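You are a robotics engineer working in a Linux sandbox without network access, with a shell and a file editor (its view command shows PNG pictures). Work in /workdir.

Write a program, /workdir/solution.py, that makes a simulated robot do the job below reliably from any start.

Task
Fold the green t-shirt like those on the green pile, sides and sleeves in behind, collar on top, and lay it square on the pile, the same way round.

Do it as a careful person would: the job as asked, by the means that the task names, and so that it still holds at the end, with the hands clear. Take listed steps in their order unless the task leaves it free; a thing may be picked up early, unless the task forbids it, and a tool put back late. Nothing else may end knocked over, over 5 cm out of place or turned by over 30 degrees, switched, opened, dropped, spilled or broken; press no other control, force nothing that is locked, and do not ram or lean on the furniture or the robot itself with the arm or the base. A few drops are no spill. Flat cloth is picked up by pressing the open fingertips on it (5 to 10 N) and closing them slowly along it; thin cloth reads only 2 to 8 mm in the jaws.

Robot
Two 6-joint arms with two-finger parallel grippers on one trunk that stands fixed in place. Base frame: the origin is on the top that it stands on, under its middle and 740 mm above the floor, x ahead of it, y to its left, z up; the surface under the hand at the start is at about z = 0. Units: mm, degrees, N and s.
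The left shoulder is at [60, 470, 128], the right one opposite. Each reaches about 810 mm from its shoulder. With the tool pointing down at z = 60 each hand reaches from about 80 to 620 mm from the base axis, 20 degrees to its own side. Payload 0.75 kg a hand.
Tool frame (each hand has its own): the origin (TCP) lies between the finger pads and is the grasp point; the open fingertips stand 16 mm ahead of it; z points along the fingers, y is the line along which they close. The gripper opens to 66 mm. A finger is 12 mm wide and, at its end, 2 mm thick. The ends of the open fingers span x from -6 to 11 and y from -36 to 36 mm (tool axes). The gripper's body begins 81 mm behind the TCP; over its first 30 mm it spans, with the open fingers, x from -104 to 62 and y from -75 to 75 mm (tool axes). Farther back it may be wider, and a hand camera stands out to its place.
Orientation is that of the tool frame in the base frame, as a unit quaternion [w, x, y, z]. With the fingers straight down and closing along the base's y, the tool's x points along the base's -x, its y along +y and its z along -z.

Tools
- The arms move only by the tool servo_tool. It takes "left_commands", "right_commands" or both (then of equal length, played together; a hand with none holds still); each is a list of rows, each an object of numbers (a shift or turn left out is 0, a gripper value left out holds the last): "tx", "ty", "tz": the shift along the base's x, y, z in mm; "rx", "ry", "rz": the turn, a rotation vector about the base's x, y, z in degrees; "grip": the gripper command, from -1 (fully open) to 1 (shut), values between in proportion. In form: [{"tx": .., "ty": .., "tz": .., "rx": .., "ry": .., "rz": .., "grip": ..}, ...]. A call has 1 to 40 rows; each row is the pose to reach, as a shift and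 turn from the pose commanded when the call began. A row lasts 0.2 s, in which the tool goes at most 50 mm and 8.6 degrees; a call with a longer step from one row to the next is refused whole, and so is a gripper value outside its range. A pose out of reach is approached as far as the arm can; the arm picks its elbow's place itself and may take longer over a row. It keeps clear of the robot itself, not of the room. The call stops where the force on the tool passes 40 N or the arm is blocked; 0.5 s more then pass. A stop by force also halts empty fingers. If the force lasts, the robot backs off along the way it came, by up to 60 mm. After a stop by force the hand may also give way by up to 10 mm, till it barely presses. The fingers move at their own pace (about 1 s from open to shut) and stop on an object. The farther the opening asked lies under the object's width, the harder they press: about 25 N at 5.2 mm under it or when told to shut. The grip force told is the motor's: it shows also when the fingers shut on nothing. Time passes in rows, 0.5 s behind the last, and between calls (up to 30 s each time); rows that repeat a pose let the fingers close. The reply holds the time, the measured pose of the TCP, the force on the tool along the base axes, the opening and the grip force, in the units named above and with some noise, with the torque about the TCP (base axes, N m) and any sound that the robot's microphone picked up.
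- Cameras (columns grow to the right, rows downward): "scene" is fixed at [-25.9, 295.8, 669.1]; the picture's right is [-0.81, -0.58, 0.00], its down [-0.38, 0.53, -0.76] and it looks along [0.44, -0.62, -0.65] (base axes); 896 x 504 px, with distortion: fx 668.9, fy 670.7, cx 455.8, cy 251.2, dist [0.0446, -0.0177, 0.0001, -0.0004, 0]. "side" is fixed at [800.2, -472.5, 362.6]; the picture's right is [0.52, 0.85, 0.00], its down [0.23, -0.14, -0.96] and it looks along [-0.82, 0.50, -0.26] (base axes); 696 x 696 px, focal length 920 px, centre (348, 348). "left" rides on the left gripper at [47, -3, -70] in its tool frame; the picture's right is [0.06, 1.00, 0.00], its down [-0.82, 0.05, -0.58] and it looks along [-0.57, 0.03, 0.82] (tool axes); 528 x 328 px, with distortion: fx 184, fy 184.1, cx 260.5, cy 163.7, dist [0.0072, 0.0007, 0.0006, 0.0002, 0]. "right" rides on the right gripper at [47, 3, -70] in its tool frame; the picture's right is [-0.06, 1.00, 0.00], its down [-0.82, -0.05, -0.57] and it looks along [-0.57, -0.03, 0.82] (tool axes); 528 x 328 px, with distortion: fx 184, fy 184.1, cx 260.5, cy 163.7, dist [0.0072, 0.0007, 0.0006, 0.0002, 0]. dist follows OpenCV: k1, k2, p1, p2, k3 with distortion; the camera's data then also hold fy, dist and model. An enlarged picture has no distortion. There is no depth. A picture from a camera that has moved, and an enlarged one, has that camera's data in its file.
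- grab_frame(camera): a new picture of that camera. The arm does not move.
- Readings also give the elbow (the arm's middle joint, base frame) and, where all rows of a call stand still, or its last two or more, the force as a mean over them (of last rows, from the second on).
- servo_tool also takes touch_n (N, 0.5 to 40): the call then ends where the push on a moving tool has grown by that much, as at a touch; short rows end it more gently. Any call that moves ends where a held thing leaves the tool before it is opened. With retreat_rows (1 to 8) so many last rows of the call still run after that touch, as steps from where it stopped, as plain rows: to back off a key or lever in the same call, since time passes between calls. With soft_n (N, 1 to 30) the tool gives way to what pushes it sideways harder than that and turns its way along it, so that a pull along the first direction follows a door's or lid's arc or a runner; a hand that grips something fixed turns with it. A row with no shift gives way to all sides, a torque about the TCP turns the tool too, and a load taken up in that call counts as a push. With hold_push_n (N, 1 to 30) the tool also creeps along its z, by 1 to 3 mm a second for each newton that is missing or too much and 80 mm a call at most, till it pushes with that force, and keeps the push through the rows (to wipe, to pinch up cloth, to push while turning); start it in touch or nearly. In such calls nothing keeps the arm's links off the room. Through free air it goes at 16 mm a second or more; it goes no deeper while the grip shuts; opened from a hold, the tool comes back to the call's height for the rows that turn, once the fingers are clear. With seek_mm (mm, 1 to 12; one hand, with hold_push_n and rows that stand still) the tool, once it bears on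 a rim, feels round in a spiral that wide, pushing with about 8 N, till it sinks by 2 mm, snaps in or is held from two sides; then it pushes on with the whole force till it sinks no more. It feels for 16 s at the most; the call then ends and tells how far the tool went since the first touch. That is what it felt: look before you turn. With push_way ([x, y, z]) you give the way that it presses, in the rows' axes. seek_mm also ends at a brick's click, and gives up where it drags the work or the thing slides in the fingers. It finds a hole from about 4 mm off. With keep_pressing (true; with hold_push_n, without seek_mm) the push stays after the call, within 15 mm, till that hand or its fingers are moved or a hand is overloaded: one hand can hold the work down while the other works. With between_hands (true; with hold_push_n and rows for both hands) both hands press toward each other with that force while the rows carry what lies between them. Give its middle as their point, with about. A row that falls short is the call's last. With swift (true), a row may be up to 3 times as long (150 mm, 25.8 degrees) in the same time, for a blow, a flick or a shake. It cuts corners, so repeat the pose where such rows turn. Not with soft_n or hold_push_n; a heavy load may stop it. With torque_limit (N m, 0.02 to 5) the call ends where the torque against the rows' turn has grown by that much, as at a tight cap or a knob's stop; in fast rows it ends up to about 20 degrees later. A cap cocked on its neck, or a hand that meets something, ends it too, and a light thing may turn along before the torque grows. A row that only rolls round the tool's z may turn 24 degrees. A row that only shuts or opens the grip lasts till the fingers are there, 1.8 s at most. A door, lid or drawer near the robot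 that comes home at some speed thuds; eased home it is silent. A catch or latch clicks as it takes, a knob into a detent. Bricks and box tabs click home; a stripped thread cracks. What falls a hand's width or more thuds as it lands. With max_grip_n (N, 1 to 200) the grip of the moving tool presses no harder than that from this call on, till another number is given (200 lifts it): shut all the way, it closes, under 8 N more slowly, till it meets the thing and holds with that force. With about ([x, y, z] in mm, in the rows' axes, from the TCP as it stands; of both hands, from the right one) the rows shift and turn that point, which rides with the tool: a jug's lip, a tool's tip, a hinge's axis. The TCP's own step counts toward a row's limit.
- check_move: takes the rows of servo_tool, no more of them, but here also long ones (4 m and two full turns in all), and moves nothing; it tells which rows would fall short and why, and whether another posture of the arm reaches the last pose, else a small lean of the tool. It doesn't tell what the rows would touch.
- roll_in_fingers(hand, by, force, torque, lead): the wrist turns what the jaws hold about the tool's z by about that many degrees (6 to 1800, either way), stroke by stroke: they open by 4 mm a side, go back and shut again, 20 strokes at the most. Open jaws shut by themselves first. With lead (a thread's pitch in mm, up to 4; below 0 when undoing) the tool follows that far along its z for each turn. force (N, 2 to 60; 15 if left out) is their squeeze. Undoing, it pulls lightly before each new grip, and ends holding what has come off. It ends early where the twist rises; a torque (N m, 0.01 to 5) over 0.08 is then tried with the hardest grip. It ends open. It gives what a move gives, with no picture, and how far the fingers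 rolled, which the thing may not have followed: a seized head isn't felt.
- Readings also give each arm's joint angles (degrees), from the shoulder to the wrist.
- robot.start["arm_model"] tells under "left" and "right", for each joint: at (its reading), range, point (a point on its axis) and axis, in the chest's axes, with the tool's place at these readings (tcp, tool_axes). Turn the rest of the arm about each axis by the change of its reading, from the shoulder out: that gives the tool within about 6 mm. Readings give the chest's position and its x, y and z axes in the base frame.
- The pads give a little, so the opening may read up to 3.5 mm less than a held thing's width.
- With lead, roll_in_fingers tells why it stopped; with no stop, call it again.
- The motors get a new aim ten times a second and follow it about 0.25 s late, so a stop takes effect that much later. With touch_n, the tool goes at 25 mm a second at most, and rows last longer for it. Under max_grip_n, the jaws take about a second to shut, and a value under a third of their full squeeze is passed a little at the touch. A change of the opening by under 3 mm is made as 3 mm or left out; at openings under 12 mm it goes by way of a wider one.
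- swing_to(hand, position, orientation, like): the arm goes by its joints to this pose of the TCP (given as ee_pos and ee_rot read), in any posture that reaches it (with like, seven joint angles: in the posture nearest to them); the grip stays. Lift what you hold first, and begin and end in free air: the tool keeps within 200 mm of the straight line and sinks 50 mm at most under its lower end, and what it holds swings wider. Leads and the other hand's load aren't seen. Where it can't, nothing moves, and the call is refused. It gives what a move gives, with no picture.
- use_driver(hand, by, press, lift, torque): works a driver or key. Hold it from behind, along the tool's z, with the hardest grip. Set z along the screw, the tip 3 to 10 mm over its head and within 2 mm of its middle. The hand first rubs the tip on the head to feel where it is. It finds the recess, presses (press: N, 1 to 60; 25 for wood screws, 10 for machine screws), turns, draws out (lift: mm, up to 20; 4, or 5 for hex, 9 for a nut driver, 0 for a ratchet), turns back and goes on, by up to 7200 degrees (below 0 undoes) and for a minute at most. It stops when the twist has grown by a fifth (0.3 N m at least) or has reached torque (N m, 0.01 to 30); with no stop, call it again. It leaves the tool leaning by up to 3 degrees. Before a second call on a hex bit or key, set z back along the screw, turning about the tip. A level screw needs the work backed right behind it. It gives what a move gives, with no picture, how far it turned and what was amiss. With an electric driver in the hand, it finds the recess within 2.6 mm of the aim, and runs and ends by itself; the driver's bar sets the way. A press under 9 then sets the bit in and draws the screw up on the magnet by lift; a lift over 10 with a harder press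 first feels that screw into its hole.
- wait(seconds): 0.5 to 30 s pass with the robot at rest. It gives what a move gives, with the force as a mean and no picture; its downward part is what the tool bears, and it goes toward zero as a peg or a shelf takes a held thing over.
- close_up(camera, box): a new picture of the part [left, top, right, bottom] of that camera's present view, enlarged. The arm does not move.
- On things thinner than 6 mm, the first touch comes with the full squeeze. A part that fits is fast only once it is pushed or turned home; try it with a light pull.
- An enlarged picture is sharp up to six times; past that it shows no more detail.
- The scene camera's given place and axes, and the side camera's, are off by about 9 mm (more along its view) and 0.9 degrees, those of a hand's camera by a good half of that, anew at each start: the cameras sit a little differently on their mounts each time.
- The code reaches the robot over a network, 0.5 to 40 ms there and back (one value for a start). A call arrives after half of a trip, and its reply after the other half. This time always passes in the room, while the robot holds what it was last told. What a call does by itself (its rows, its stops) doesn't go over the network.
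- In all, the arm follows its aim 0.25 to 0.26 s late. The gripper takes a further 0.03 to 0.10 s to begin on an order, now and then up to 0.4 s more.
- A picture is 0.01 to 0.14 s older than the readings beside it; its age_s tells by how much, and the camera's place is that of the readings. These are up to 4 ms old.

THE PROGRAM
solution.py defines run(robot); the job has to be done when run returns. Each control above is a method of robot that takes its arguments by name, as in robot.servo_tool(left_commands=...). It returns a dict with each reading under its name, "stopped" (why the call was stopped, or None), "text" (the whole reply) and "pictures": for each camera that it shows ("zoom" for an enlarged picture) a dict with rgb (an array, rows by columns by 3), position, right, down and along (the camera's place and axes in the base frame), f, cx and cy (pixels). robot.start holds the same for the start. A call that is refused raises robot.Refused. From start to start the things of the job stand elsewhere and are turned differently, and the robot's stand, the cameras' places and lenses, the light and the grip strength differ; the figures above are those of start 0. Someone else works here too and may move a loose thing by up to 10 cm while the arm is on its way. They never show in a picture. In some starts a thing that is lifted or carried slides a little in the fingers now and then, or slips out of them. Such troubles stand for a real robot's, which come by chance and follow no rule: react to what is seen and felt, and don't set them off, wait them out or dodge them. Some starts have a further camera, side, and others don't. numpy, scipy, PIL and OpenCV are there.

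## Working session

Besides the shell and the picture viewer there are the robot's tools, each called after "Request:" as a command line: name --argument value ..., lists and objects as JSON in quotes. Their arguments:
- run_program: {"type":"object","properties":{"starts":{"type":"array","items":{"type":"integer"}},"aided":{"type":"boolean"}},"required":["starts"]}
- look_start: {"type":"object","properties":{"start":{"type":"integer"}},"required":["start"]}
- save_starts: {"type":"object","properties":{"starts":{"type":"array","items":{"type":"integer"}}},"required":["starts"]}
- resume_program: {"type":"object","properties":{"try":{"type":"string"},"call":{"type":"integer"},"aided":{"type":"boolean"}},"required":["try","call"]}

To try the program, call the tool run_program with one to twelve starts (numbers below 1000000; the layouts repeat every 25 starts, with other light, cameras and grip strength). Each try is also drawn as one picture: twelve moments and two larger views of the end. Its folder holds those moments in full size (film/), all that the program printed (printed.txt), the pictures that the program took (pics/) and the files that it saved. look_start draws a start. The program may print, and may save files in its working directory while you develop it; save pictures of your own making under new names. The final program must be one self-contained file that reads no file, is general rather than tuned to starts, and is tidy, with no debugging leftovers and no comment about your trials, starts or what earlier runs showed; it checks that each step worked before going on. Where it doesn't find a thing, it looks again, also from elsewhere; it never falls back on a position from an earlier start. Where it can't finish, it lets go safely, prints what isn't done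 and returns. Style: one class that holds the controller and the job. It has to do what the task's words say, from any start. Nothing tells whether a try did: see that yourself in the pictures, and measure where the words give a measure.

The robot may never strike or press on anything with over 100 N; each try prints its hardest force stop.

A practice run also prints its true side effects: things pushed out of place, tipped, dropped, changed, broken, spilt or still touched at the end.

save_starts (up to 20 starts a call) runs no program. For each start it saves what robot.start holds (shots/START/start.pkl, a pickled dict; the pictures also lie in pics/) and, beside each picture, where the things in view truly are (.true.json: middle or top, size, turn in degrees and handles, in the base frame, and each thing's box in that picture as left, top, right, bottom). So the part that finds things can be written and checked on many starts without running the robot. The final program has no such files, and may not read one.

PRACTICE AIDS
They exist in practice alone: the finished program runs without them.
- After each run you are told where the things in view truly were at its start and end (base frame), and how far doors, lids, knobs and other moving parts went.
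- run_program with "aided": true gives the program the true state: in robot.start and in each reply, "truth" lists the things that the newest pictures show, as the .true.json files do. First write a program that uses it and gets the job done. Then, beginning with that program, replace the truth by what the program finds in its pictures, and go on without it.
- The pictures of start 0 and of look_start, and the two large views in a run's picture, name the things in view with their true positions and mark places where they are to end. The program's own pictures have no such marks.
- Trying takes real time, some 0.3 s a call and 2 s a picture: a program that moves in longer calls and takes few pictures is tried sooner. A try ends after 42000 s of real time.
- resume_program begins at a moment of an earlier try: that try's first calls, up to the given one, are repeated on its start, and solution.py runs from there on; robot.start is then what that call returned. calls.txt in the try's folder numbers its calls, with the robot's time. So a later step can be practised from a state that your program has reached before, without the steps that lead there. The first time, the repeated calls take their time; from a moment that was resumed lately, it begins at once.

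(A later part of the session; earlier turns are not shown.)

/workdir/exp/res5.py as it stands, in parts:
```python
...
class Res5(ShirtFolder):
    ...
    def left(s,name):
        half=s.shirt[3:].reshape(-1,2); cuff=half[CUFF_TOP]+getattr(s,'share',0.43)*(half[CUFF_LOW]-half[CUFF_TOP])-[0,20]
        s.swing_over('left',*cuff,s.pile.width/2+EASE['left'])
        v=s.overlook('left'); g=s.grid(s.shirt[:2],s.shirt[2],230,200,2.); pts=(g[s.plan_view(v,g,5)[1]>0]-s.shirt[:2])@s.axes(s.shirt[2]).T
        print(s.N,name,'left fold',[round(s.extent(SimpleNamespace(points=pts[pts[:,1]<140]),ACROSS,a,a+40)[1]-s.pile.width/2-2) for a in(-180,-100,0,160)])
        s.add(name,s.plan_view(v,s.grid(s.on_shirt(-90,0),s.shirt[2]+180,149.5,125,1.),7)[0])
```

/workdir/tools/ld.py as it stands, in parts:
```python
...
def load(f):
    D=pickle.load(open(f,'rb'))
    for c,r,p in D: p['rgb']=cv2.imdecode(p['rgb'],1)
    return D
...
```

```bash
cd /workdir && sed -n 290,700p src/job.py
```

```text
        end = self.reachable(hand, np.r_[self.on_shirt(along - SLANT[hand] * span, side * (across - span)),
                                         CUFF_DROP[hand], heading, lean * self.way(heading + 90)], 0)
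        last, rows = self.aim[hand][:3, 3], []
        for place, share in zip([*self.arc(start, end, 0.5, 2), end], (0.5, 1, 1)):
            place = np.r_[place[:3], start[3:] + (end[3:] - start[3:]) * share]
            step = self.motor_pose(hand, place)[:3, 3] - last
            place[:3] -= step * max(0, 1 - 147 / max(np.linalg.norm(step), 1))
            last = self.motor_pose(hand, place)[:3, 3]
            rows.append(place)
        self.play({hand: rows}, swift=True)
        self.let_go(np.r_[-12 * side * self.way(heading + 90), 30])

    def fold_sides(self):
        for hand in HANDS:
            self.fold_side(hand)
            if hand == "left":
                self.park(hand)

    def fold_half(self):
        """Carry the hem in both hands up to the shoulders."""
        for least in (1.5, 1.2, 0.7):
            strip = self.measure(self.overlook("right"), self.shirt[:2], self.shirt[2], 7)
            if strip is None or strip.length < 1.7 * self.pile.length or strip.width > self.pile.width + 60:
                raise RuntimeError("the shirt does not lie in a straight strip")
            if self.carry_hem(strip, least):
                self.let_go(np.r_[-22 * self.way(strip.heading), 16])
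                self.go({"left": [[220, 120, 150, -60, 0, 0], PARK["left"]], "right": [[200, -200, 150, 60, 0, 0]]})
                return self.check_packet(self.on_box(strip, -strip.length / 4, 0), strip.heading)
            self.put_back()
            self.park("left")
        raise RuntimeError("the hem could not be held")

    def carry_hem(self, strip, least):
        """Pinch both corners of the hem and bring them over the shoulders; tells whether they stayed in the jaws."""
        heading, neck = strip.heading, -strip.length / 2
        hem = self.extent(strip, ALONG, -16, 16)[1]
        stretches = (neck + 40, neck + 115), (hem - 70, hem - 15)
        self.narrowest = min(np.ptp(self.extent(strip, ACROSS, *stretch)) for stretch in stretches)
        shoulders, corners = (self.sides_of(strip, *stretch) for stretch in stretches)
        spread, lean = np.ptp(corners) / 2 - 24, {"left": -33, "right": 26}
        self.go({hand: [np.r_[self.on_box(strip, hem - 50, side * 170), 110, heading - 90 * side, 0, -25 * side]]
                 for hand, side in SIDE.items()})
        if not self.pinch({hand: (self.on_box(strip, hem - 14, corners.mean() + side * spread), heading,
                                  heading - 90 * side, lean[hand] * self.way(heading + 90))
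                           for hand, side in SIDE.items()}, 38):
            return False
        ends = {hand: np.r_[self.on_box(strip, neck + HEM_SHORT + 20, shoulders.mean() + side * spread), 18,
                            heading - 90 * side, np.array([-12, -25 * side]) @ self.axes(heading)]
                for hand, side in SIDE.items()}
        steps = [dict(zip(HANDS, places))
                 for places in zip(*(self.arc(self.taken[hand], ends[hand], 0.55, 8) for hand in HANDS))]
        return self.carry(steps[:1], 44) and self.holds(least) and self.carry(steps[1:], 44) and self.holds(0.5)

    def check_packet(self, middle, heading):
        """Measure the folded shirt, which has to be about as large as those on the pile."""
        self.packet = self.inspect("right", middle, heading, 12, "folded shirt")
        if self.packet.width > self.packet.length + 10:
            heading = self.packet.heading - np.copysign(90, self.packet.heading)
            self.packet = self.inspect("right", self.packet.middle, heading, 12, "folded shirt")
        if abs(self.packet.length - self.pile.length) > 55 or abs(self.packet.width - self.pile.width) > 55:
            raise RuntimeError("the folded shirt is not of the pile's size")

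    def turn_round(self):
        """Lead the folded shirt by its open end, under the fingertips, till its fold faces the robot."""
        facing, radius = self.packet.heading, 165
        for _ in range(4):
            lead = radius + 50 - self.packet.length / 2
            first, last = self.packet.middle + lead * self.way(facing), WORK_SPOT - lead * self.way(0)
            places = [np.r_[first + (last - first) * share - radius * self.way(heading), 12, heading, 0, 0]
                      for share, heading in zip(np.linspace(0, 1, 13), np.linspace(facing, 182, 13))]
            self.go({"right": [places[0] + np.r_[above * UP, 0, 0, 0] for above in (68, 23)]}, grips={"right": OPENING})
            self.go({"right": places[:1]}, speed=15)
            self.drag("right", [places[1:]], 3, 44)
            self.rise(["right"], 100)
            self.check_packet(WORK_SPOT, 0.0)
            facing = self.packet.heading + 180 * (self.collar_lead(self.packet) > -2)
            if abs(facing - 180) < 12 and np.linalg.norm(self.packet.middle - WORK_SPOT) < 45:
                return
        raise RuntimeError("the folded shirt did not turn round")

    # ------------------------------------------------------------------ the pile

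    def shift_pile(self, pile, y, heading):
        """Slide the pile to this y and heading; gives its new box."""
        for _ in range(3):
            most = 0.25 * abs(y - pile.middle[1])
            turned = pile.heading + np.clip(heading - pile.heading, -most, most)
            pile = self.inspect("left", self.push_pile(pile, y, turned), turned, pile.height, "pile")
            if abs(pile.middle[1] - y) < 15:
                return pile
        raise RuntimeError("the pile does not slide as pushed")

    def push_pile(self, pile, y, heading):
        """Push the pile by a long side with the open left fingers, along an arc; gives the arc's end."""
        headings = np.linspace(pile.heading, heading, 21)
        steps = [self.way(angle + 90) for angle in (headings[1:] + headings[:-1]) / 2]
        track = np.cumsum([np.zeros(2), *steps], axis=0)
        track = pile.middle + track * (y - pile.middle[1]) / track[-1, 1]
        side = np.sign(pile.middle[1] - y)

        def place(index, gap, height=9):
            outward = side * self.way(headings[index] + 90)
            point = track[index] + outward * (self.pile.width / 2 + gap)
            return np.r_[point, height, headings[index] - 90, -15 * outward]

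        stretches = [[place(index, 11 - 2 * side) for index in stretch]
                     for stretch in ([0], range(2, 7, 2), range(8, 15, 2), range(16, 21, 2))]
        self.go({"left": [place(0, 45, 150), place(0, 45, 70)]}, grips={"left": OPENING})
        self.go({"left": [place(0, 45)]}, speed=25)
        # Drawn toward the shoulder, the fingertips tend to climb the pile; pushed away, they would jam on the table.
        if side < 0:
            self.drag("left", stretches, 2, 22)
        else:
            for places in stretches:
                if not self.go({"left": places}, speed=22):
                    break
        here = self.where("left")
        back = -side * self.way(here[3])
        self.go({"left": [here + np.r_[out * back, up, 0, 0, 0] for out, up in ((30, 20), (42, 145))]})
        return track[-1]

    def lay_on(self, pile):
        """Take the folded shirt by both sides of its open end, let it hang, and lay it collar up on the pile."""
        for more, least in ((0, 5.4), (4, 5.0), (8, 3.0)):
            self.check_packet(self.packet.middle, self.packet.heading)
            if self.carry_packet(self.packet, pile, HOLD_BACK + more, BITE + more, least):
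                break
            self.put_back()
            self.park("left")
        else:
            raise RuntimeError("the folded shirt could not be held")
        path = (0, 0), (3, 4), (8, 8), (20, 12), (40, 16), (55, 34), (60, 70)
        self.taken, left = {}, self.way(pile.heading + 90)
        self.go({hand: [self.aimed(hand) + np.r_[side * out * left, up, 0, 0, 0] for out, up in path]
                 for hand, side in SIDE.items()}, grips=dict.fromkeys(HANDS, [12, 24, 36]), free=False)

    def carry_packet(self, packet, pile, back, depth, least):
        """Clamp the folded shirt, hang it over the pile's far end and lay it back; tells whether it stayed held."""
        station = packet.length / 2 - back
        overhang = np.ptp(self.extent(packet, ACROSS, station - 16, station + 4)) - self.narrowest
        sides = self.sides_of(packet, station - 16, station + 4)
        centre, spread = sides.mean(), np.ptp(sides) / 2 - np.clip(overhang, 0, 10) - depth
        if not (self.clamp({hand: (self.on_box(packet, station, centre + side * spread), packet.heading + 90 * side,
                                   packet.heading) for hand, side in SIDE.items()}) and self.holds(least)):
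            return False

        def both(box, along, across, height, roll, lean, low=False):
            return {hand: np.r_[self.on_box(box, along, across + side * (spread + TAUT[low])), height + low * SAG[hand],
                                box.heading - side * roll, -side * lean * self.way(box.heading + 90)]
                    for hand, side in SIDE.items()}

        hang, far, end = self.top + packet.length - back, packet.length / 2, 8 - station
        lift = [both(packet, station - 5, centre, 45, 20, 30)]
        cross = [both(packet, station - 25, centre, 110, 55, 56), both(packet, station - 60, centre, 190, 80, 70),
                 both(packet, station - 60, 60, hang + 32, 90, 72), both(pile, far + 10, 0, hang + 32, 90, 72)]
        lay = [both(pile, far + 5, -2, hang - 15, 90, 72), both(pile, far - 40, 0, hang - 30, 100, 66),
               both(pile, far - 100, 3, hang - 85, 115, 55),
               both(pile, end + 35, 4, self.top + RELEASE + 38, 138, 38, low=True),
               both(pile, end, 4, self.top + RELEASE, 162, 33, low=True)]
        if not (self.carry(lift, 35) and self.holds(least - 0.4)):
            return False
        if not self.carry(cross, 35) and self.holds(1.0):
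            self.carry(cross[-1:], 35)
        if not self.holds(1.0):
            return False
        if not self.carry(lay, 30):
            self.carry(lay[-1:], 30)
        return True

    def smooth(self, pile, along, starts, ends):
        """Press on the top with both hands and stroke across it. Starts and ends are outward from its middle."""
        def both(outward, above):
            return {hand: [np.r_[self.on_box(pile, along, side * out), self.top + up,
                                 pile.heading - 90 * side, -side * 35 * self.way(pile.heading + 90)]]
                    for (hand, side), (out, up) in zip(SIDE.items(), np.broadcast(np.full(2, outward), above))}

        press = dict(hold_push_n=2, push_way=[0, 0, -1])
        self.go(both(100, 110), grips=dict.fromkeys(HANDS, 24))
        self.go(both(starts, STROKE + 36))
        for _ in range(2):      # the second move takes out the lag of the first
            self.go(both(starts, STROKE), speed=12)
        self.play({hand: [self.aimed(hand)] * 5 for hand in HANDS}, **press)
        if np.any(ends != starts):
            self.go(both(ends, [self.where(hand)[2] - self.top + SAG[hand] / 2 for hand in HANDS]), speed=8, **press)
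        self.go(both(ends + 6, 105))

    def tidy_collar(self, pile):
        """Stroke the collar till it lies flat in the middle; gives the stack's box and whether it does."""
        sides = np.array(list(SIDE.values()))
        for tries_left in range(3, -1, -1):
            self.go({"right": [[300, -150, 200, 90, 0, 10]]})
            whole = self.inspect("left", pile.middle, pile.heading, self.top + 14, "pile")
            offset, shadow = self.collar_on(pile, whole.view)
            flat = shadow < 260
            if (flat and abs(offset) < 12) or not tries_left:
                return whole, flat and abs(offset) < 22
            starts = np.clip(52 + sides * offset, 30, 74)
            shift = np.clip(1.3 * offset, -24, 24)              # the cloth follows the fingers only in part
            self.smooth(pile, -66, starts, starts - sides * shift + (6 if flat else 18))

    def check_stack(self, whole, pile):
        """The stack has to look as the pile did: as much print on top, the collar at the same end, no larger."""
        green = [len(box.points) * STEP ** 2 / (box.length * box.width) for box in (whole, pile)]
        if abs(green[0] - green[1]) > 0.09 or self.collar_lead(whole) > 4:
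            raise RuntimeError("the shirt does not lie collar up on the pile")
        if whole.length > pile.length + 25 or whole.width > pile.width + 35:
            raise RuntimeError("the shirt stands out over the pile's edges")

    def stack(self):
        """Slide the pile to where both hands reach over it, lay the shirt on it, and slide it back to its place."""
        self.park("right")
        home = self.inspect("left", self.pile.middle, self.pile.heading, self.top - 10, "pile")
        whole = pile = self.shift_pile(home, *PILE_SPOT)
        try:
            self.lay_on(pile)
            self.smooth(pile, -64, 39, 72)
            self.smooth(pile, 82, 55, 55)
            whole, neat = self.tidy_collar(pile)
            if abs(whole.heading - pile.heading) < 10:      # the top shirt's slant is not that of the pile under it
                whole.heading = pile.heading
        finally:
            if self.taken:
                self.put_back()
            self.park("right")
            whole = self.shift_pile(whole, home.middle[1], home.heading)
        self.check_stack(whole, pile)
        if not neat:
            raise RuntimeError("the collar does not lie flat in the middle")

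    # ------------------------------------------------------------------ the job

    def work(self):
        """Do the steps in their order. Whatever stops one, the hands let go and the rest is told."""
        steps = [("finding the shirt", self.survey_shirt), ("finding the pile", self.find_pile),
                 ("folding in the sides", self.fold_sides), ("folding the shirt in half", self.fold_half),
                 ("turning it round", self.turn_round), ("laying it on the pile", self.stack)]
        for index, (_, step) in enumerate(steps):
            try:
                step()
            except Exception as error:
                print(f"Stopped: {error}. Not done: {', '.join(name for name, _ in steps[index:])}.")
                if self.taken:
                    self.put_back()
                self.rise(HANDS, 60)
                break
        else:
            print("The shirt lies folded on the pile.")
        self.park(*HANDS)
```

```bash
cd /workdir && cat tools/judge.py tools/overhang.py tools/prepost.py tools/replay.py; ls; ls tries | tail -30 2>/dev/null; ls view/t*.txt
```

```text
# usage: judge.py RUN table ; table rows: start  homex homey  midx midy  neckx necky  pilex piley yaw
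import sys,glob,json,pickle,os,numpy as np,cv2
run_,tab=sys.argv[1:3]
exec(open('/workdir/solution.py').read())
class R: pass
def pic(p):
    d=json.load(open(p[:-4]+'.json')); d['rgb']=cv2.imread(p)[...,::-1].copy(); return d
os.makedirs('/workdir/view/j',exist_ok=True)
for row in np.loadtxt(tab,ndmin=2):
    n=int(row[0]); d=f'/workdir/runs/{run_}_start{n}'
    r=R(); r.start=pickle.load(open(f'/workdir/shots/{n}/start.pkl','rb'))
    P=[p for p in sorted(glob.glob(d+'/pics/*.png')) if '/000_' not in p]; it=iter(P)
    f=ShirtFolder(r); f.park=lambda *a:None; f.look_from=lambda h,p: f.view_of(h,pic(next(it)))
    f.survey_shirt(); f.find_pile()
    off=f.pile.middle-row[1:3]; c=row[7:9]; h=row[9]-90; A=f.axes(h)
    v=f.view_of('left',pic(P[-1])); b=f.measure(v,c,h,56)
    im=f.plan_view(v,f.grid(c+off,h+180,150,140,.5),56)[0].copy()
    cv2.rectangle(im,(280-189,300-229),(280+189,300+229),(255,80,0),1)
    cv2.imwrite(f'/workdir/view/j/start{n}.jpg',im[...,::-1])
    mid,neck=(row[3:5]-c)@A.T,(row[5:7]-c)@A.T
    print(n,'stack %.0fx%.0f (pile %.0fx%.0f) turn %4.1f'%(b.length,b.width,f.pile.length,f.pile.width,b.heading-h),'| true mid %3.0f %3.0f neck %4.0f %3.0f'%(*mid,*neck),'| pile moved %.0f'%np.linalg.norm(c-row[1:3]))
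# usage: overhang.py RUN table : how far the top shirt's outline stands out over the pile's true outline (mm)
import sys,glob,json,pickle,os,numpy as np,cv2
run_,tab=sys.argv[1:3]
exec(open('/workdir/solution.py').read())
class R: pass
def pic(p):
    d=json.load(open(p[:-4]+'.json')); d['rgb']=cv2.imread(p)[...,::-1].copy(); return d
for row in np.loadtxt(tab,ndmin=2):
    n=int(row[0]); d=f'/workdir/runs/{run_}_start{n}'
    r=R(); r.start=pickle.load(open(f'/workdir/shots/{n}/start.pkl','rb'))
    P=[p for p in sorted(glob.glob(d+'/pics/*.png')) if '/000_' not in p]; it=iter(P)
    f=ShirtFolder(r); f.park=lambda *a:None; f.look_from=lambda h,p: f.view_of(h,pic(next(it)))
    f.survey_shirt(); f.find_pile()
    off=f.pile.middle-row[1:3]; c=row[7:9]; h=row[9]-90; A=f.axes(h)
    v=f.view_of('left',pic(P[-1])); out=[]
    for z in (56,46):
        b=f.measure(v,c,h,z)
        pts=(b.middle+b.points@f.axes(b.heading)-c-off)@A.T
        lo,hi=np.sort(pts,axis=0)[[3,-4]]
        out.append('z%d near %3.0f far %3.0f right %3.0f left %3.0f'%(z,-lo[0]-114.5,hi[0]-114.5,-lo[1]-94.5,hi[1]-94.5))
    print(n,' | '.join(out),'| calls',sum(1 for _ in open(d+'/calls.txt')),'pics',len(P))
# overhang of the laid shirt over the pile: after laying, after the strokes, after the slide back
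import sys,glob,json,pickle,os,numpy as np,cv2
from multiprocessing import Pool
exec(open('/workdir/solution.py').read())
class R: pass
def pic(p):
    d=json.load(open(p[:-4]+'.json')); d['rgb']=cv2.imread(p)[...,::-1].copy(); return d
def one(a):
    run_,row=a; n=int(row[0]); d=f'/workdir/runs/{run_}_start{n}'
    r=R(); r.start=pickle.load(open(f'/workdir/shots/{n}/start.pkl','rb'))
    P=[p for p in sorted(glob.glob(d+'/pics/*.png')) if '/000_' not in p]; it=iter(P)
    f=ShirtFolder(r); f.park=lambda *a:None; f.look_from=lambda h,p: f.view_of(h,pic(next(it)))
    f.survey_shirt(); f.find_pile(); rest=list(it)[4:]
    V=[(p,f.view_of(p.split('_')[-1][:-4],pic(p))) for p in rest]
    V=[(p,v,f.camera_pose(v)) for p,v in V]; V=[x for x in V if x[2][2,3]>250]
    last_right=max(i for i,x in enumerate(V) if x[1]['hand']=='right')
    pk=f.measure(V[last_right][1],V[last_right][2][:2,3]+[90,0],0,12)
    p,v,c=[x for x in V[:last_right] if x[1]['hand']=='left'][-1]
    pile=f.measure(v,c[:2,3]+[90,0],5,f.top-10)
    def sides(v,c,h,z=52):
        b=f.measure(v,c,h,z); pts=(b.middle+b.points@f.axes(b.heading)-c)@f.axes(h).T
        box=SimpleNamespace(points=pts)
        e=[f.extent(box,ACROSS,a,a+30) for a in (-85,-15,55)]
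        return np.array([[-q[0]-94.5 for q in e],[q[1]-94.5 for q in e]])
    after=[x for x in V[last_right+1:]]
    pre=[x for x in after if abs(x[2][1,3]-c[1,3])<45]
    res=dict(n=n,packet=pk.width,bare=sides(v,pile.middle,pile.heading,f.top-10),laid=sides(pre[0][1],pile.middle,pile.heading),pre=sides(pre[-1][1],pile.middle,pile.heading),
        collar=[f.collar_on(pile,x[1])[0] for x in pre],pile=np.r_[pile.middle,pile.heading],top=f.top)
    off=f.pile.middle-row[1:3]; cc=row[7:9]; h=row[9]-90
    res['post']=sides(V[-1][1],cc+off,h); res['neck']=((row[5:7]-cc)@f.axes(h).T)[1]; res['off']=off
    g=lambda v,c,h,z: f.plan_view(v,f.grid(c,h+180,150,140,.5),z)[0].copy()
    ims=[g(V[last_right][1],pk.middle,pk.heading,12),g(pre[0][1],pile.middle,pile.heading,52),g(pre[-1][1],pile.middle,pile.heading,52),g(V[-1][1],cc+off,h,52)]
    for k,im in enumerate(ims):
        cv2.rectangle(im,(280-189,300-229),(280+189,300+229),(255,80,0),1); cv2.imwrite(f'/workdir/view/pp/start{n}_{k}.jpg',im[...,::-1])
    return res
if __name__=='__main__':
    os.makedirs('/workdir/view/pp',exist_ok=True)
    jobs=[(r,row) for r in sys.argv[1:] for row in np.loadtxt(f'/workdir/view/t{r}.txt',ndmin=2)]
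    with Pool(2) as p: res=p.map(one,jobs)
    pickle.dump(res,open('/workdir/view/pp.pkl','wb'))
    s=lambda a:'R'+''.join('%4.0f'%x for x in a[0])+' L'+''.join('%4.0f'%x for x in a[1])
    for r in res: print(r['n'],'pk%4.0f'%r['packet'],'| laid',s(r['laid']),'| pre',s(r['pre']),'| post',s(r['post']),'| collar',np.round(r['collar']).astype(int),'neck %.0f'%r['neck'])
    for k in ('bare','laid','pre','post'):
        a=np.array([r[k] for r in res]); print(k,'mean',s(a.mean(0)),'sd',s(a.std(0)))
# usage: replay.py RUN start... : rectified overview pictures of an unaided try
import sys,glob,json,pickle,os,numpy as np,cv2
exec(open('/workdir/solution.py').read())
class R: pass
def pic(p):
    d=json.load(open(p[:-4]+'.json')); d['rgb']=cv2.imread(p)[...,::-1].copy(); return d
os.system('rm -rf /workdir/view/r; mkdir -p /workdir/view/r')
for n in map(int,sys.argv[2:]):
    d=f'/workdir/runs/{sys.argv[1]}_start{n}'
    r=R(); r.start=pickle.load(open(f'/workdir/shots/{n}/start.pkl','rb'))
    P=[p for p in sorted(glob.glob(d+'/pics/*.png')) if '/000_' not in p]; it=iter(P)
    f=ShirtFolder(r); f.park=lambda *a:None; f.look_from=lambda h,p: f.view_of(h,pic(next(it)))
    f.survey_shirt(); f.find_pile(); rest=list(it)[3:]
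    print(n,'top',f.top,'pile',f.pile.middle,f.pile.heading)
    for p in rest[1:]:
        h=p.split('_')[-1][:-4]; v=f.view_of(h,pic(p)); c=f.camera_pose(v)
        if c[2,3]<250: continue
        z=7 if abs(c[2,3]-370)<15 and h=='right' else 12 if h=='right' else 32 if c[2,3]<362 else 56
        mid=c[:2,3]+[200 if z==7 else 90,0]; b=f.measure(v,mid,0,z)
        if b is None: continue
        print('  ',p[-13:],z,b.middle.round(),b.heading,round(b.length),round(b.width))
        cv2.imwrite(f'/workdir/view/r/start{n}_{p.split("/")[-1][:3]}.jpg',f.plan_view(v,f.grid(b.middle,b.heading+180,250 if z==7 else 150,233 if z==7 else 140,.5),z)[0][...,::-1])
__pycache__
exp
pics
runs
shots
solution.py
src
start0
tools
view
view/t023.txt
view/t026.txt
view/t037.txt
view/t039.txt
view/t045.txt
view/t070.txt
view/t072.txt
view/t074.txt
view/t084.txt
view/t086.txtls: cannot access 'tries': No such file or directory
```

```bash
cd /workdir && ls runs | tail -40; for d in runs/086_start31* runs/084_start30*; do echo $d $(ls $d/pics 2>/dev/null | wc -l) $(ls $d/film 2>/dev/null | wc -l); done; ls shots | tr '\n' ' '; ls view | head -80; ls view/pp | wc -l; nproc; df -h /workdir | tail -1; cat exp/res5.py; cat tools/rb5.sh; cat exp/f7.py
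```

```text
086_start311
086_start312
086_start313
086_start314
086_start315
086_start316
086_start317
086_start318
086_start319
086_start320
088_start310
089_start315
090_start309
091_start310
092_start315
093_start309
094_start310
095_start315
096_start309
097_start297
098_start303
099_start300
100_start310
101_start315
102_start297
103_start300
104_start310
105_start315
106_start297
107_start300
108_start310
109_start315
110_start297
111_start300
112_start310
113_start297
114_start300
115_start310
116_start297
117_start300
runs/086_start310 0 0
runs/086_start311 0 0
runs/086_start312 0 0
runs/086_start313 0 0
runs/086_start314 0 0
runs/086_start315 0 0
runs/086_start316 0 0
runs/086_start317 0 0
runs/086_start318 0 0
runs/086_start319 0 0
runs/084_start300 0 0
runs/084_start301 0 0
runs/084_start302 0 0
runs/084_start303 0 0
runs/084_start304 0 0
runs/084_start305 0 0
runs/084_start306 0 0
runs/084_start307 0 0
runs/084_start308 0 0
0 1 10 11 12 13 14 15 16 17 18 19 2 20 201 202 203 204 205 206 207 208 209 21 210 211 212 213 214 215 216 217 218 219 22 220 221 222 223 224 225 226 227 228 229 23 230 231 232 233 234 235 236 237 238 239 24 240 241 242 243 244 245 246 247 248 249 250 251 252 253 254 255 256 257 258 259 260 261 262 263 264 265 266 267 268 269 270 271 272 273 274 275 276 277 278 279 280 281 282 283 284 285 286 287 288 289 290 291 292 293 294 295 296 297 298 299 3 300 301 302 303 304 305 306 307 308 309 310 311 312 313 314 315 316 317 318 319 320 4 5 6 7 8 9 a.jpg
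b.jpg
c.jpg
ft2.pkl
h.jpg
j
m.jpg
m.png
m074.jpg
m084.jpg
m086.jpg
m2.jpg
m2.png
m3.jpg
m3.png
m4.jpg
m5.jpg
m6.jpg
o
o.jpg
ov_left0.png
ov_left1.png
ov_right0.png
ov_right1.png
ov_scene0.png
ov_scene1.png
p.png
pp
pp.pkl
r
states3.pkl
states5.pkl
t
t023.txt
t026.txt
t037.txt
t039.txt
t045.txt
t070.txt
t072.txt
t074.txt
t084.txt
t086.txt
240
2
/dev/vda        252G  4.3G   77G   6% /

import pickle
class Res5(ShirtFolder):
    def __init__(s,robot):
        A=pickle.load(open('/workdir/view/states5.pkl','rb'))
        n=min(A,key=lambda n:np.linalg.norm(A[n]['cam']-robot.start['pictures']['left']['position'])); S=A[n]
        s.N=n; s.robot=robot; s.state=robot.start; s.links,s.mount,s.errors,s.top,s.pile,s.shirt=[S[k] for k in('links','mount','errors','top','pile','shirt')]
        s.taken={}; s.aim={h:s.reading(h) for h in HANDS}; s.yaw={'left':0.,'right':20.}; s.film=[]; s.f=open('log.txt','w')
    def log(s,*a):
        with np.printoptions(precision=1,suppress=True,linewidth=200): print(*a,file=s.f,flush=True)
    def play(s,rows,grips=None,**o):
        ok=super().play(rows,grips,**o); L=s.state
        for h in rows:
            w=s.where(h); s.log(f"t={L['clock']:.1f} n={len(rows[h])}",h[0],'want',np.array(rows[h][-1]),'err',w-rows[h][-1],'w',L[h+'_width'],(L['stopped'] or '')[:90])
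        return ok
    def near(s,name,point,size=130,cams=('scene',)):
        for cam in cams:
            try: p=s.robot.grab_frame(camera=cam)['pictures'][cam]
            except Exception: continue
            q=np.array(point)-p['position']; z=q@p['along']
            x,y=p['cx']+p['f']*(q@p['right'])/z,p['cy']+p['f']*(q@p['down'])/z; w=p['f']*size/z
            H,W=p['rgb'].shape[:2]; b=[int(max(0,x-w)),int(max(0,y-.7*w)),int(min(W,x+w)),int(min(H,y+.7*w))]
            try: im=cv2.resize(s.robot.close_up(camera=cam,box=b)['pictures']['zoom']['rgb'],(420,300),interpolation=cv2.INTER_AREA)
            except Exception: continue
            s.add(name,im)
    def add(s,name,im):
        im=np.uint8(255*(im/255.)**.7); cv2.putText(im,f'{s.N} {name}',(4,16),0,.55,(255,0,0),2); s.film.append(im); cv2.imwrite('strip.jpg',np.hstack(s.film)[...,::-1])
    def swing(s):
        half=s.shirt[3:].reshape(-1,2); cuff=half[CUFF_TOP]+0.43*(half[CUFF_LOW]-half[CUFF_TOP])-[0,20]
        s.swing_over('right',*cuff,s.pile.width/2+EASE['right'])
    def result(s,name='end'):
        v=s.overlook('right'); b=s.measure(v,s.shirt[:2],s.shirt[2],7)
        pts=(b.middle+b.points@s.axes(b.heading)-s.shirt[:2])@s.axes(s.shirt[2]).T
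        print(s.N,name,'right fold',[round(-s.extent(SimpleNamespace(points=pts),ACROSS,a,a+40)[0]-s.pile.width/2-2) for a in(-180,-100,0,160)])
        s.add(name,s.plan_view(v,s.grid(s.on_shirt(-90,0),s.shirt[2]+180,149.5,125,1.),7)[0])
    def left(s,name):
        half=s.shirt[3:].reshape(-1,2); cuff=half[CUFF_TOP]+getattr(s,'share',0.43)*(half[CUFF_LOW]-half[CUFF_TOP])-[0,20]
        s.swing_over('left',*cuff,s.pile.width/2+EASE['left'])
        v=s.overlook('left'); g=s.grid(s.shirt[:2],s.shirt[2],230,200,2.); pts=(g[s.plan_view(v,g,5)[1]>0]-s.shirt[:2])@s.axes(s.shirt[2]).T
        print(s.N,name,'left fold',[round(s.extent(SimpleNamespace(points=pts[pts[:,1]<140]),ACROSS,a,a+40)[1]-s.pile.width/2-2) for a in(-180,-100,0,160)])
        s.add(name,s.plan_view(v,s.grid(s.on_shirt(-90,0),s.shirt[2]+180,149.5,125,1.),7)[0])
cd /workdir; cat src/core.py src/job.py exp/res5.py exp/$1.py > solution.py; python3 -c "compile(open('solution.py').read(),'s','exec')"
TWIST,PULL,MORE,LIFT,L1,L2=30,0,0,0,-20,-20
class X(Res5):
    def swing_over(self, hand, along, across, line):
        side, heading = SIDE[hand], self.shirt[2]
        spot = self.on_shirt(along, side * across), heading + 90 * side, heading, [0, 0]
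        if not (self.pinch({hand: spot}, 36) and self.holds(0.8)):
            self.let_go(25 * UP); print('no hold')
            return
        span, lean = 2 * (across - line), {"left": -40, "right": -20}[hand]
        start = self.taken[hand]
        end, drawn = (self.reachable(hand, np.r_[self.on_shirt(along - SLANT[hand] * span, side * (across - span + short)),
                                         CUFF_DROP[hand]+up, heading+side*tw, le * self.way(heading + 90)], 0) for short,up,tw,le in((PULL,0,TWIST,L1),(0,LIFT,TWIST+MORE,L2)))
        last, rows = self.aim[hand][:3, 3], []
        for place, share in zip([*self.arc(start, end, 0.5, 2), end], (0.5, 1, 1)):
            place = np.r_[place[:3], start[3:] + (end[3:] - start[3:]) * share]
            step = self.motor_pose(hand, place)[:3, 3] - last
            place[:3] -= step * max(0, 1 - 147 / max(np.linalg.norm(step), 1))
            last = self.motor_pose(hand, place)[:3, 3]
            rows.append(place)
        self.play({hand: rows}, swift=True)

        self.let_go(np.r_[-12 * side * self.way(heading + 90), 30])
def run(robot):
    s=X(robot); s.left('tw%d %d>%d'%(TWIST,L1,L2))
```

```bash
cd /workdir && python3 - <<'E'
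import pickle,numpy as np
res=pickle.load(open('view/pp.pkl','rb'))
s=lambda a:'R'+''.join('%4.0f'%x for x in a[0])+' L'+''.join('%4.0f'%x for x in a[1])
for r in res: print(r['n'],'pk%4.0f'%r['packet'],'| laid',s(r['laid']),'| pre',s(r['pre']),'| post',s(r['post']),'| collar',np.round(r['collar']).astype(int),'neck %.0f'%r['neck'])
for k in ('bare','laid','pre','post'):
    a=np.array([r[k] for r in res]); print(k,'mean',s(a.mean(0)),'sd',s(a.std(0)))
E
```

```text
261 pk 192 | laid R  -1   2   0 L   6   8   0 | pre R  -1   2   0 L   6   8   0 | post R  -0   2   0 L   4   6  -1 | collar [1] neck 2
262 pk 183 | laid R   0  -4  -6 L   0   2  -6 | pre R   0  -4  -6 L   0   2  -6 | post R   0  -2  -4 L   0   0  -7 | collar [0] neck -3
263 pk 183 | laid R   4   0  -4 L   2   4  -3 | pre R   4   0  -4 L   2   4  -3 | post R   2  -0  -6 L   2   4  -2 | collar [1] neck -2
264 pk 192 | laid R  10   8   5 L   0   4  -4 | pre R  10   8   5 L   0   4  -4 | post R   6   4   2 L   0   4  -2 | collar [-5] neck 0
265 pk 172 | laid R  -5  -2 -18 L  14  10  -9 | pre R  -5  -2 -18 L  14  10  -9 | post R  -5  -2  -6 L  14  11  -7 | collar [9] neck 14
266 pk 175 | laid R   2 -37  -4 L  -8 -10 -15 | pre R   2 -37  -4 L  -8 -10 -15 | post R   2  -0  -6 L -10  -8 -14 | collar [-8] neck -10
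267 pk 187 | laid R   2   1  -3 L   6   8   4 | pre R   2   1  -3 L   6   8   4 | post R   0   0  -2 L   6   8   4 | collar [-1] neck 1
268 pk 195 | laid R  -6  -6 -16 L  22  20  22 | pre R   4  -2 -10 L  12  10  10 | post R  -0  -4 -13 L  12  12  14 | collar [22  4] neck 7
269 pk 186 | laid R   4   6   2 L   6   1  -9 | pre R   4   6   2 L   6   1  -9 | post R   4   4   1 L   4   2  -7 | collar [-1] neck -0
270 pk 187 | laid R  -2  -2  -6 L  10  10   1 | pre R  -2  -2  -6 L  10  10   1 | post R  -2  -2  -7 L  10  10   4 | collar [4] neck 4
271 pk 183 | laid R   4   0  -2 L   0   2  -6 | pre R   4   0  -2 L   0   2  -6 | post R   2  -2  -6 L   0   4  -4 | collar [-2] neck -1
272 pk 182 | laid R -10 -10  -3 L   5   0  -6 | pre R -10 -10  -3 L   5   0  -6 | post R  -8  -5  -4 L   2   0  -6 | collar [-2] neck -1
273 pk 193 | laid R   0   0  -4 L   6  10   6 | pre R   0   0  -4 L   6  10   6 | post R  -2   0  -4 L   6   9   4 | collar [2] neck 3
274 pk 179 | laid R   4   0  -8 L  -7  -2  -4 | pre R   4   0  -8 L  -7  -2  -4 | post R   2   0  -8 L  -9 -24  -4 | collar [-7] neck -10
275 pk 187 | laid R -10 -12 -16 L  16  16  10 | pre R  -6  -9 -15 L  13  12   3 | post R  -6  -9 -14 L  12  12   3 | collar [21 -2] neck -0
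276 pk 184 | laid R   6   6   8 L   1 -10 -14 | pre R   6   6   8 L   1 -10 -14 | post R   5   4   6 L   2 -10 -16 | collar [-12] neck -11
277 pk 195 | laid R -10  -6   2 L  34  25   5 | pre R  -4   0   4 L  20  12  -7 | post R  -3  -0   2 L  17  10  -5 | collar [37 21 10] neck 16
278 pk 188 | laid R   6  10   8 L  10   8  -8 | pre R   6  10   8 L  10   8  -8 | post R   2   6   5 L  14  10  -7 | collar [-2] neck 0
279 pk 186 | laid R   2   2   4 L   0  -2  -8 | pre R   2   2   4 L   0  -2  -8 | post R   2  -0  -0 L  -2   0  -4 | collar [-3] neck -6
280 pk 176 | laid R  -2  -6 -12 L  -2 -21  -1 | pre R  -2  -6 -12 L  -2 -21  -1 | post R  -2  -4 -12 L  -4 -19   1 | collar [1] neck -1
281 pk 179 | laid R  -2  -4  -4 L   2   0 -10 | pre R  -2  -4  -4 L   2   0 -10 | post R   2  -2  -4 L  -0  -0  -8 | collar [1] neck -4
282 pk 171 | laid R   2 -10  -8 L  -8  -8 -14 | pre R   2 -10  -8 L  -8  -8 -14 | post R   2  -2  -7 L -10  -8 -14 | collar [-10] neck -12
283 pk 186 | laid R   8   8   2 L  -6  -2  -6 | pre R   8   8   2 L  -6  -2  -6 | post R   6   8   2 L  -6  -2  -6 | collar [-9] neck -11
284 pk 179 | laid R   8   6   0 L -10  -6 -14 | pre R   2   2   0 L -10  -2 -12 | post R   3   4  -4 L -12  -2 -10 | collar [-20 -10] neck -12
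285 pk 181 | laid R   4  -2  -8 L  -8-176 -10 | pre R   4  -2  -8 L  -8-176 -10 | post R   2  -4  -6 L  -8-113  -8 | collar [-8] neck -7
286 pk 180 | laid R   8   4  -2 L  -6  -2  -4 | pre R  -2 -32  -4 L   2   2  -4 | post R   2   2  -4 L  -4   0  -4 | collar [-23 -11] neck -12
287 pk 193 | laid R  -4  -4 -10 L  14  16  10 | pre R  -4  -4 -10 L  14  16  10 | post R  -5  -4 -10 L  15  16  12 | collar [10] neck 12
288 pk 178 | laid R   0  -5 -13 L  -2 -36   2 | pre R   0  -5 -13 L  -2 -36   2 | post R  -1  -4 -11 L  -2-171   0 | collar [0] neck 2
289 pk 195 | laid R  22  20  18 L   0  -2 -12 | pre R  14  16  17 L   4   0 -12 | post R  12  14  11 L   4   2  -8 | collar [-25 -14] neck -12
290 pk 179 | laid R   6   4  -6 L  -8  -6 -12 | pre R   6   4  -6 L  -8  -6 -12 | post R   4   1  -2 L  -6  -4 -14 | collar [-11] neck -8
291 pk 180 | laid R  -2  -4 -14 L   0   4   4 | pre R  -2  -4 -14 L   0   4   4 | post R  -2  -4 -14 L   2   4   4 | collar [-1] neck -4
292 pk 190 | laid R -10  -2  -2 L  26  16  -3 | pre R  -2   4   2 L   9   6  -8 | post R  -7  -2  -2 L  17  12  -4 | collar [28 11] neck 18
293 pk 179 | laid R  -2 -12  -2 L   0  -4 -14 | pre R  -2 -12  -2 L   0  -4 -14 | post R  -2  -3  -4 L   0  -4 -14 | collar [-6] neck -6
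294 pk 193 | laid R   4  -2  -4 L  12  12   4 | pre R   4  -2  -4 L  12  12   4 | post R   2   0  -4 L  14  12   4 | collar [7] neck 6
295 pk 182 | laid R  -2  -2  -2 L  -3  -4  -8 | pre R  -2  -2  -2 L  -3  -4  -8 | post R  -3  -4  -4 L  -2  -4  -7 | collar [-3] neck 1
296 pk 189 | laid R  11   6   2 L  -2  -2  -4 | pre R  11   6   2 L  -2  -2  -4 | post R   8   6   2 L  -4  -2  -4 | collar [-6] neck -6
297 pk 180 | laid R  -0  -0 -10 L   4  10   4 | pre R  -0  -0 -10 L   4  10   4 | post R  -0  -1 -10 L   3  10   4 | collar [-6] neck -9
298 pk 184 | laid R   2   4   2 L   0   0  -4 | pre R   2   4   2 L   0   0  -4 | post R   0   0  -2 L   0   2  -2 | collar [-3] neck 1
299 pk 192 | laid R   2  -2  -4 L   8   4  -0 | pre R   2  -2  -4 L   8   4  -0 | post R   2   0  -2 L   8   6   2 | collar [0] neck -2
300 pk 174 | laid R  -2-124  -4 L   1  -8 -14 | pre R  -8-170  -4 L   4  -6 -12 | post R  -4-133  -6 L   2  -6 -11 | collar [-16 -10] neck -11
301 pk 179 | laid R  16  12   6 L  -8 -10 -10 | pre R  10   2   0 L  -2  -2  -6 | post R   9   4  -2 L  -2  -2  -4 | collar [-19  -4] neck -7
302 pk 183 | laid R  -8   0   3 L  11   4  -8 | pre R  -8   0   3 L  11   4  -8 | post R  -6   0  -2 L  10   3  -7 | collar [6] neck 7
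303 pk 179 | laid R  -2  -4 -15 L   6   6   2 | pre R  -2  -4 -15 L   6   6   2 | post R  -2  -4 -14 L   5   6   3 | collar [4] neck 2
304 pk 181 | laid R   0  -4 -15 L   3  10   6 | pre R   0  -4 -15 L   3  10   6 | post R  -0  -4 -14 L  -1   9  10 | collar [-10] neck -11
305 pk 174 | laid R  -2  -8 -14 L   2   4  -2 | pre R  -2  -8 -14 L   2   4  -2 | post R  -2  -8 -14 L   2   4   0 | collar [1] neck -2
306 pk 180 | laid R   4 -66   0 L  -6  -8 -10 | pre R   4 -30   0 L  -4  -7 -10 | post R   2 -83  -2 L  -4  -6  -8 | collar [-12 -12] neck -8
307 pk 177 | laid R   0  -4  -8 L  -4  -4  -6 | pre R   0  -4  -8 L  -4  -4  -6 | post R   2  -2 -10 L  -6  -4  -4 | collar [-7] neck -8
308 pk 172 | laid R  -6-114 -12 L   2  -4  -6 | pre R  -6-114 -12 L   2  -4  -6 | post R  -2 -89 -10 L  -2  -4  -8 | collar [-10] neck -11
309 pk 174 | laid R  10   6  -1 L -10 -10 -12 | pre R  -1 -19  -5 L  -4  -4 -10 | post R  -2  -7  -6 L  -5  -4 -10 | collar [-21 -13  -8] neck -6
310 pk 181 | laid R   0   1 -10 L   6  14   8 | pre R   0   1 -10 L   6  14   8 | post R   2   2  -9 L   5  12   8 | collar [10] neck -9
311 pk 172 | laid R -10 -10 -14 L  20  14   4 | pre R -10 -10 -13 L  18  11  -0 | post R  -6  -8 -12 L  16  10   2 | collar [44 10] neck 10
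312 pk 192 | laid R  -6  -6 -10 L  12  12   8 | pre R  -6  -6 -10 L  12  12   8 | post R  -6  -4 -10 L  12  12   8 | collar [9] neck 7
313 pk 187 | laid R  15  12   6 L -10  -5  -4 | pre R  15  12   6 L -10  -5  -4 | post R  12  11   4 L -10  -2  -2 | collar [-9] neck -11
314 pk 185 | laid R  -2  -0  -0 L   8   4  -8 | pre R  -2  -0  -0 L   8   4  -8 | post R  -2  -2  -4 L   6   4  -6 | collar [13] neck 11
315 pk 179 | laid R  -4  -6 -10 L  14  16   6 | pre R  -4  -6 -10 L  14  16   6 | post R  -6  -6 -12 L  15  16   6 | collar [7] neck 9
316 pk 173 | laid R  -8 -10 -12 L   6 -87  -8 | pre R  -8 -10 -12 L   6 -87  -8 | post R  -7  -8 -10 L   2   2 -10 | collar [8] neck 5
317 pk 173 | laid R  -1 -88  -7 L  -6  -6  -8 | pre R  -1 -88  -7 L  -6  -6  -8 | post R  -2 -64  -8 L  -4  -6  -8 | collar [-12] neck -10
318 pk 175 | laid R  -6 -10 -16 L   6  10   2 | pre R  -6 -10 -16 L   6  10   2 | post R  -6 -10 -14 L   5   8   2 | collar [4] neck 4
319 pk 179 | laid R   4  -2 -10 L -10  -2  -2 | pre R   4  -2 -10 L -10  -2  -2 | post R   1  -4  -8 L -10  -2  -4 | collar [-13] neck -10
320 pk 185 | laid R   8   4  -1 L  -8  -2  -2 | pre R   6   4   0 L  -4  -1  -0 | post R   4   3  -4 L  -6  -0  -0 | collar [-13  -9] neck -9
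bare mean R  -4  -7  -9 L  -4  -6  -9 sd R   1   9   1 L   1   1   1
laid mean R   1  -8  -5 L   3  -3  -3 sd R   7  26   7 L   9  27   7
pre mean R   1  -9  -5 L   3  -3  -4 sd R   5  29   7 L   7  27   6
post mean R   0  -7  -5 L   2  -3  -3 sd R   4  24   6 L   8  28   7
```

```bash
cd /workdir && ls runs/086_start310 runs/117_start300; sed -n 36,50p runs/086_start310/calls.txt | cut -c1-200; cat tools/strips.py; cat > exp/f8.py <<'E'
class X(Res5):
    share=0.30
def run(robot):
    s=X(robot); s.left('share.30')
E
bash tools/rb5.sh f8
```

```text
runs/086_start310:
calls.txt
film.png
printed.txt
solution.py

runs/117_start300:
calls.txt
film.png
log.txt
printed.txt
solution.py
strip.jpg
36 54.6 s grab_frame
37 55.9 s servo_tool
38 56.9 s wait
39 56.9 s grab_frame
40 60.6 s servo_tool
41 61.6 s wait
42 61.6 s grab_frame
43 63.7 s servo_tool
44 64.8 s servo_tool
45 67.7 s servo_tool
46 68.9 s servo_tool
47 71.0 s servo_tool
48 72.1 s servo_tool
49 74.1 s servo_tool
50 75.1 s wait
import sys,glob,cv2,numpy as np
ds=sorted(glob.glob('/workdir/runs/*_start*'))[-int(sys.argv[1]):]; cols=int(sys.argv[2]) if len(sys.argv)>2 else 1
R=[cv2.imread(d+'/strip.jpg') for d in ds]; W=max(r.shape[1] for r in R)
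R=[cv2.copyMakeBorder(r,0,0,0,W-r.shape[1],0) for r in R]; R+=[R[0]*0]*(-len(R)%cols)
im=np.vstack([np.hstack(R[i:i+cols]) for i in range(0,len(R),cols)]); k=min(1,1900/im.shape[1])
cv2.imwrite('/workdir/view/m.jpg',cv2.resize(im,None,fx=k,fy=k,interpolation=cv2.INTER_AREA))
```

Request:
resume_program --try "086_start310" --call 42

```text
refused: try: one of 106_start297, 107_start300, 108_start310, 109_start315, 110_start297, 111_start300, 112_start310, 113_start297, 114_start300, 115_start310, 116_start297, 117_start300
```

Request:
resume_program --try "086_start315" --call 45

```text
start 315: the program ran to its end; ended at 77 s after 9 calls; force stops 0; side effects: none; picture: runs/118_start315/film.png
truly, at the start (base frame, mm): green t-shirt middle [279.0, -100.0, 2.0], its own corners (two of the hem, then the upper outer ends) [[510.0, 67.0, 2.0], [510.0, -266.0, 2.0], [164.0, -352.0, 3.0], [164.0, 152.0, 3.0]], the middle of its top edge [76.0, -100.0, 2.0], 100% lying open; folded green t-shirt middle [287.0, 329.0, 31.0], turned 74.0 degrees; folded green t-shirt middle [292.0, 337.0, 10.0], turned 72.0 degrees
truly, at the end (base frame, mm): green t-shirt middle [277.0, -133.0, 4.0], its own corners (two of the hem, then the upper outer ends) [[507.0, -78.0, 8.0], [509.0, -262.0, 2.0], [162.0, -348.0, 2.0], [163.0, -158.0, 25.0]], the middle of its top edge [78.0, -95.0, 2.0], 76% lying open
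315 share.30 left fold [-9, -15, -13, -5]
```

Request:
resume_program --try "084_start297" --call 42

```text
refused: try: one of 107_start300, 108_start310, 109_start315, 110_start297, 111_start300, 112_start310, 113_start297, 114_start300, 115_start310, 116_start297, 117_start300, 118_start315
```

Request:
resume_program --try "084_start300" --call 42

```text
refused: try: one of 107_start300, 108_start310, 109_start315, 110_start297, 111_start300, 112_start310, 113_start297, 114_start300, 115_start310, 116_start297, 117_start300, 118_start315
```

```bash
cd /workdir && cp src/final_084.py solution.py; python3 tools/strips.py 4 4
```

```text
(no output)
```

View /workdir/view/m.jpg

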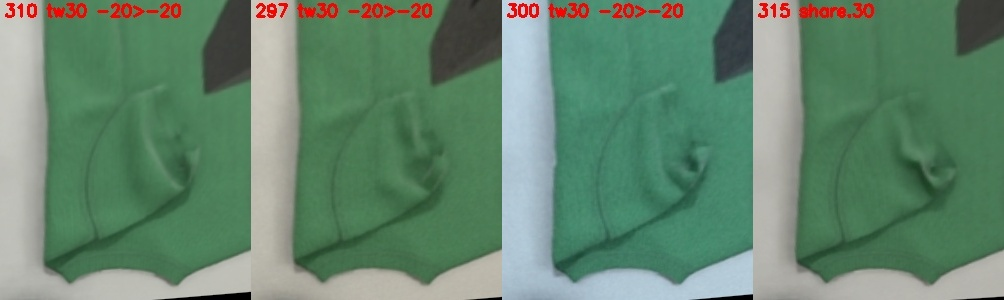

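```bash
cd /workdir && head -3 runs/115_start310/calls.txt; tail -12 runs/115_start310/calls.txt; cat runs/118_start315/log.txt; cat runs/115_start310/log.txt
```

```text
1 2.4 s servo_tool
2 4.7 s servo_tool
3 5.7 s wait
40 60.6 s servo_tool
41 61.6 s wait
42 61.6 s grab_frame
43 63.7 s servo_tool
44 64.8 s servo_tool
45 67.7 s servo_tool
46 69.0 s servo_tool
47 71.9 s servo_tool
48 73.0 s servo_tool
49 74.8 s servo_tool
50 75.8 s wait
51 75.8 s grab_frame
t=65.0 n=8 l want [200.9 142.2  32.   -0.6   0.    0. ] err [-0.7  3.3  6.7  0.3  0.4 -0.7] w 36.1 
t=66.1 n=3 l want [200.9 142.2   6.   -0.6   0.    0. ] err [ 0.  -0.6 -0.6  0.2 -0.3  0. ] w 36.1 
t=69.1 n=10 l want [200.7 127.2   6.   -0.6   0.    0. ] err [ 2.4  1.5 -4.  -0.  -0.4 -0.2] w 2.3 
t=70.2 n=3 l want [ 176.8 -148.7   28.    -0.6   -0.4  -40. ] err [ 1.3  5.3 -6.6  0.1 -0.9  1.6] w 2.3 
t=73.3 n=6 l want [ 176.7 -160.7   58.    -0.6   -0.4  -40. ] err [  3.    5.5 -11.9  -0.1  -0.6   1.7] w 36.1 
t=74.3 n=2 l want [ 176.7 -160.7  108.    -0.6   -0.4  -40. ] err [  1.3  -0.9 -10.5   0.1   0.    0.9] w 36.1 
t=76.2 n=6 l want [131.3  -1.2 284.   -0.6   0.6  -4. ] err [-1.1 -7.5 22.2 -0.5  0.5 -1.9] w 66.1 
t=63.7 n=8 l want [208.9 130.4  32.    0.3   0.    0. ] err [-2.   1.  10.4  0.4  0.4 -0.9] w 36.0 
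t=64.8 n=3 l want [208.9 130.4   6.    0.3   0.    0. ] err [-2.2  0.9 -2.5 -0.1 -0.2  0.1] w 36.0 
t=67.7 n=10 l want [209.  115.4   6.    0.3   0.    0. ] err [ 1.1  2.8 -4.8  0.1 -0.2 -0.2] w 2.3 
t=69.0 n=3 l want [ 190.  -150.2   28.    30.3    0.1  -20. ] err [ 2.9  6.5 -6.4 -0.4 -0.1  1.2] w 2.3 
t=71.9 n=6 l want [ 190.  -162.2   58.    30.3    0.1  -20. ] err [ 4.3  4.8 -6.   0.1  0.   1.4] w 36.2 
t=73.0 n=2 l want [ 190.  -162.2  108.    30.3    0.3  -21. ] err [ 0.  -2.1 -1.7  0.1 -0.2  0.1] w 36.2 
t=74.8 n=6 l want [128.6  -8.  284.    0.3   0.7  -4.9] err [-1.  -3.  -1.3  0.2 -0.9  0.6] w 66.1 
```

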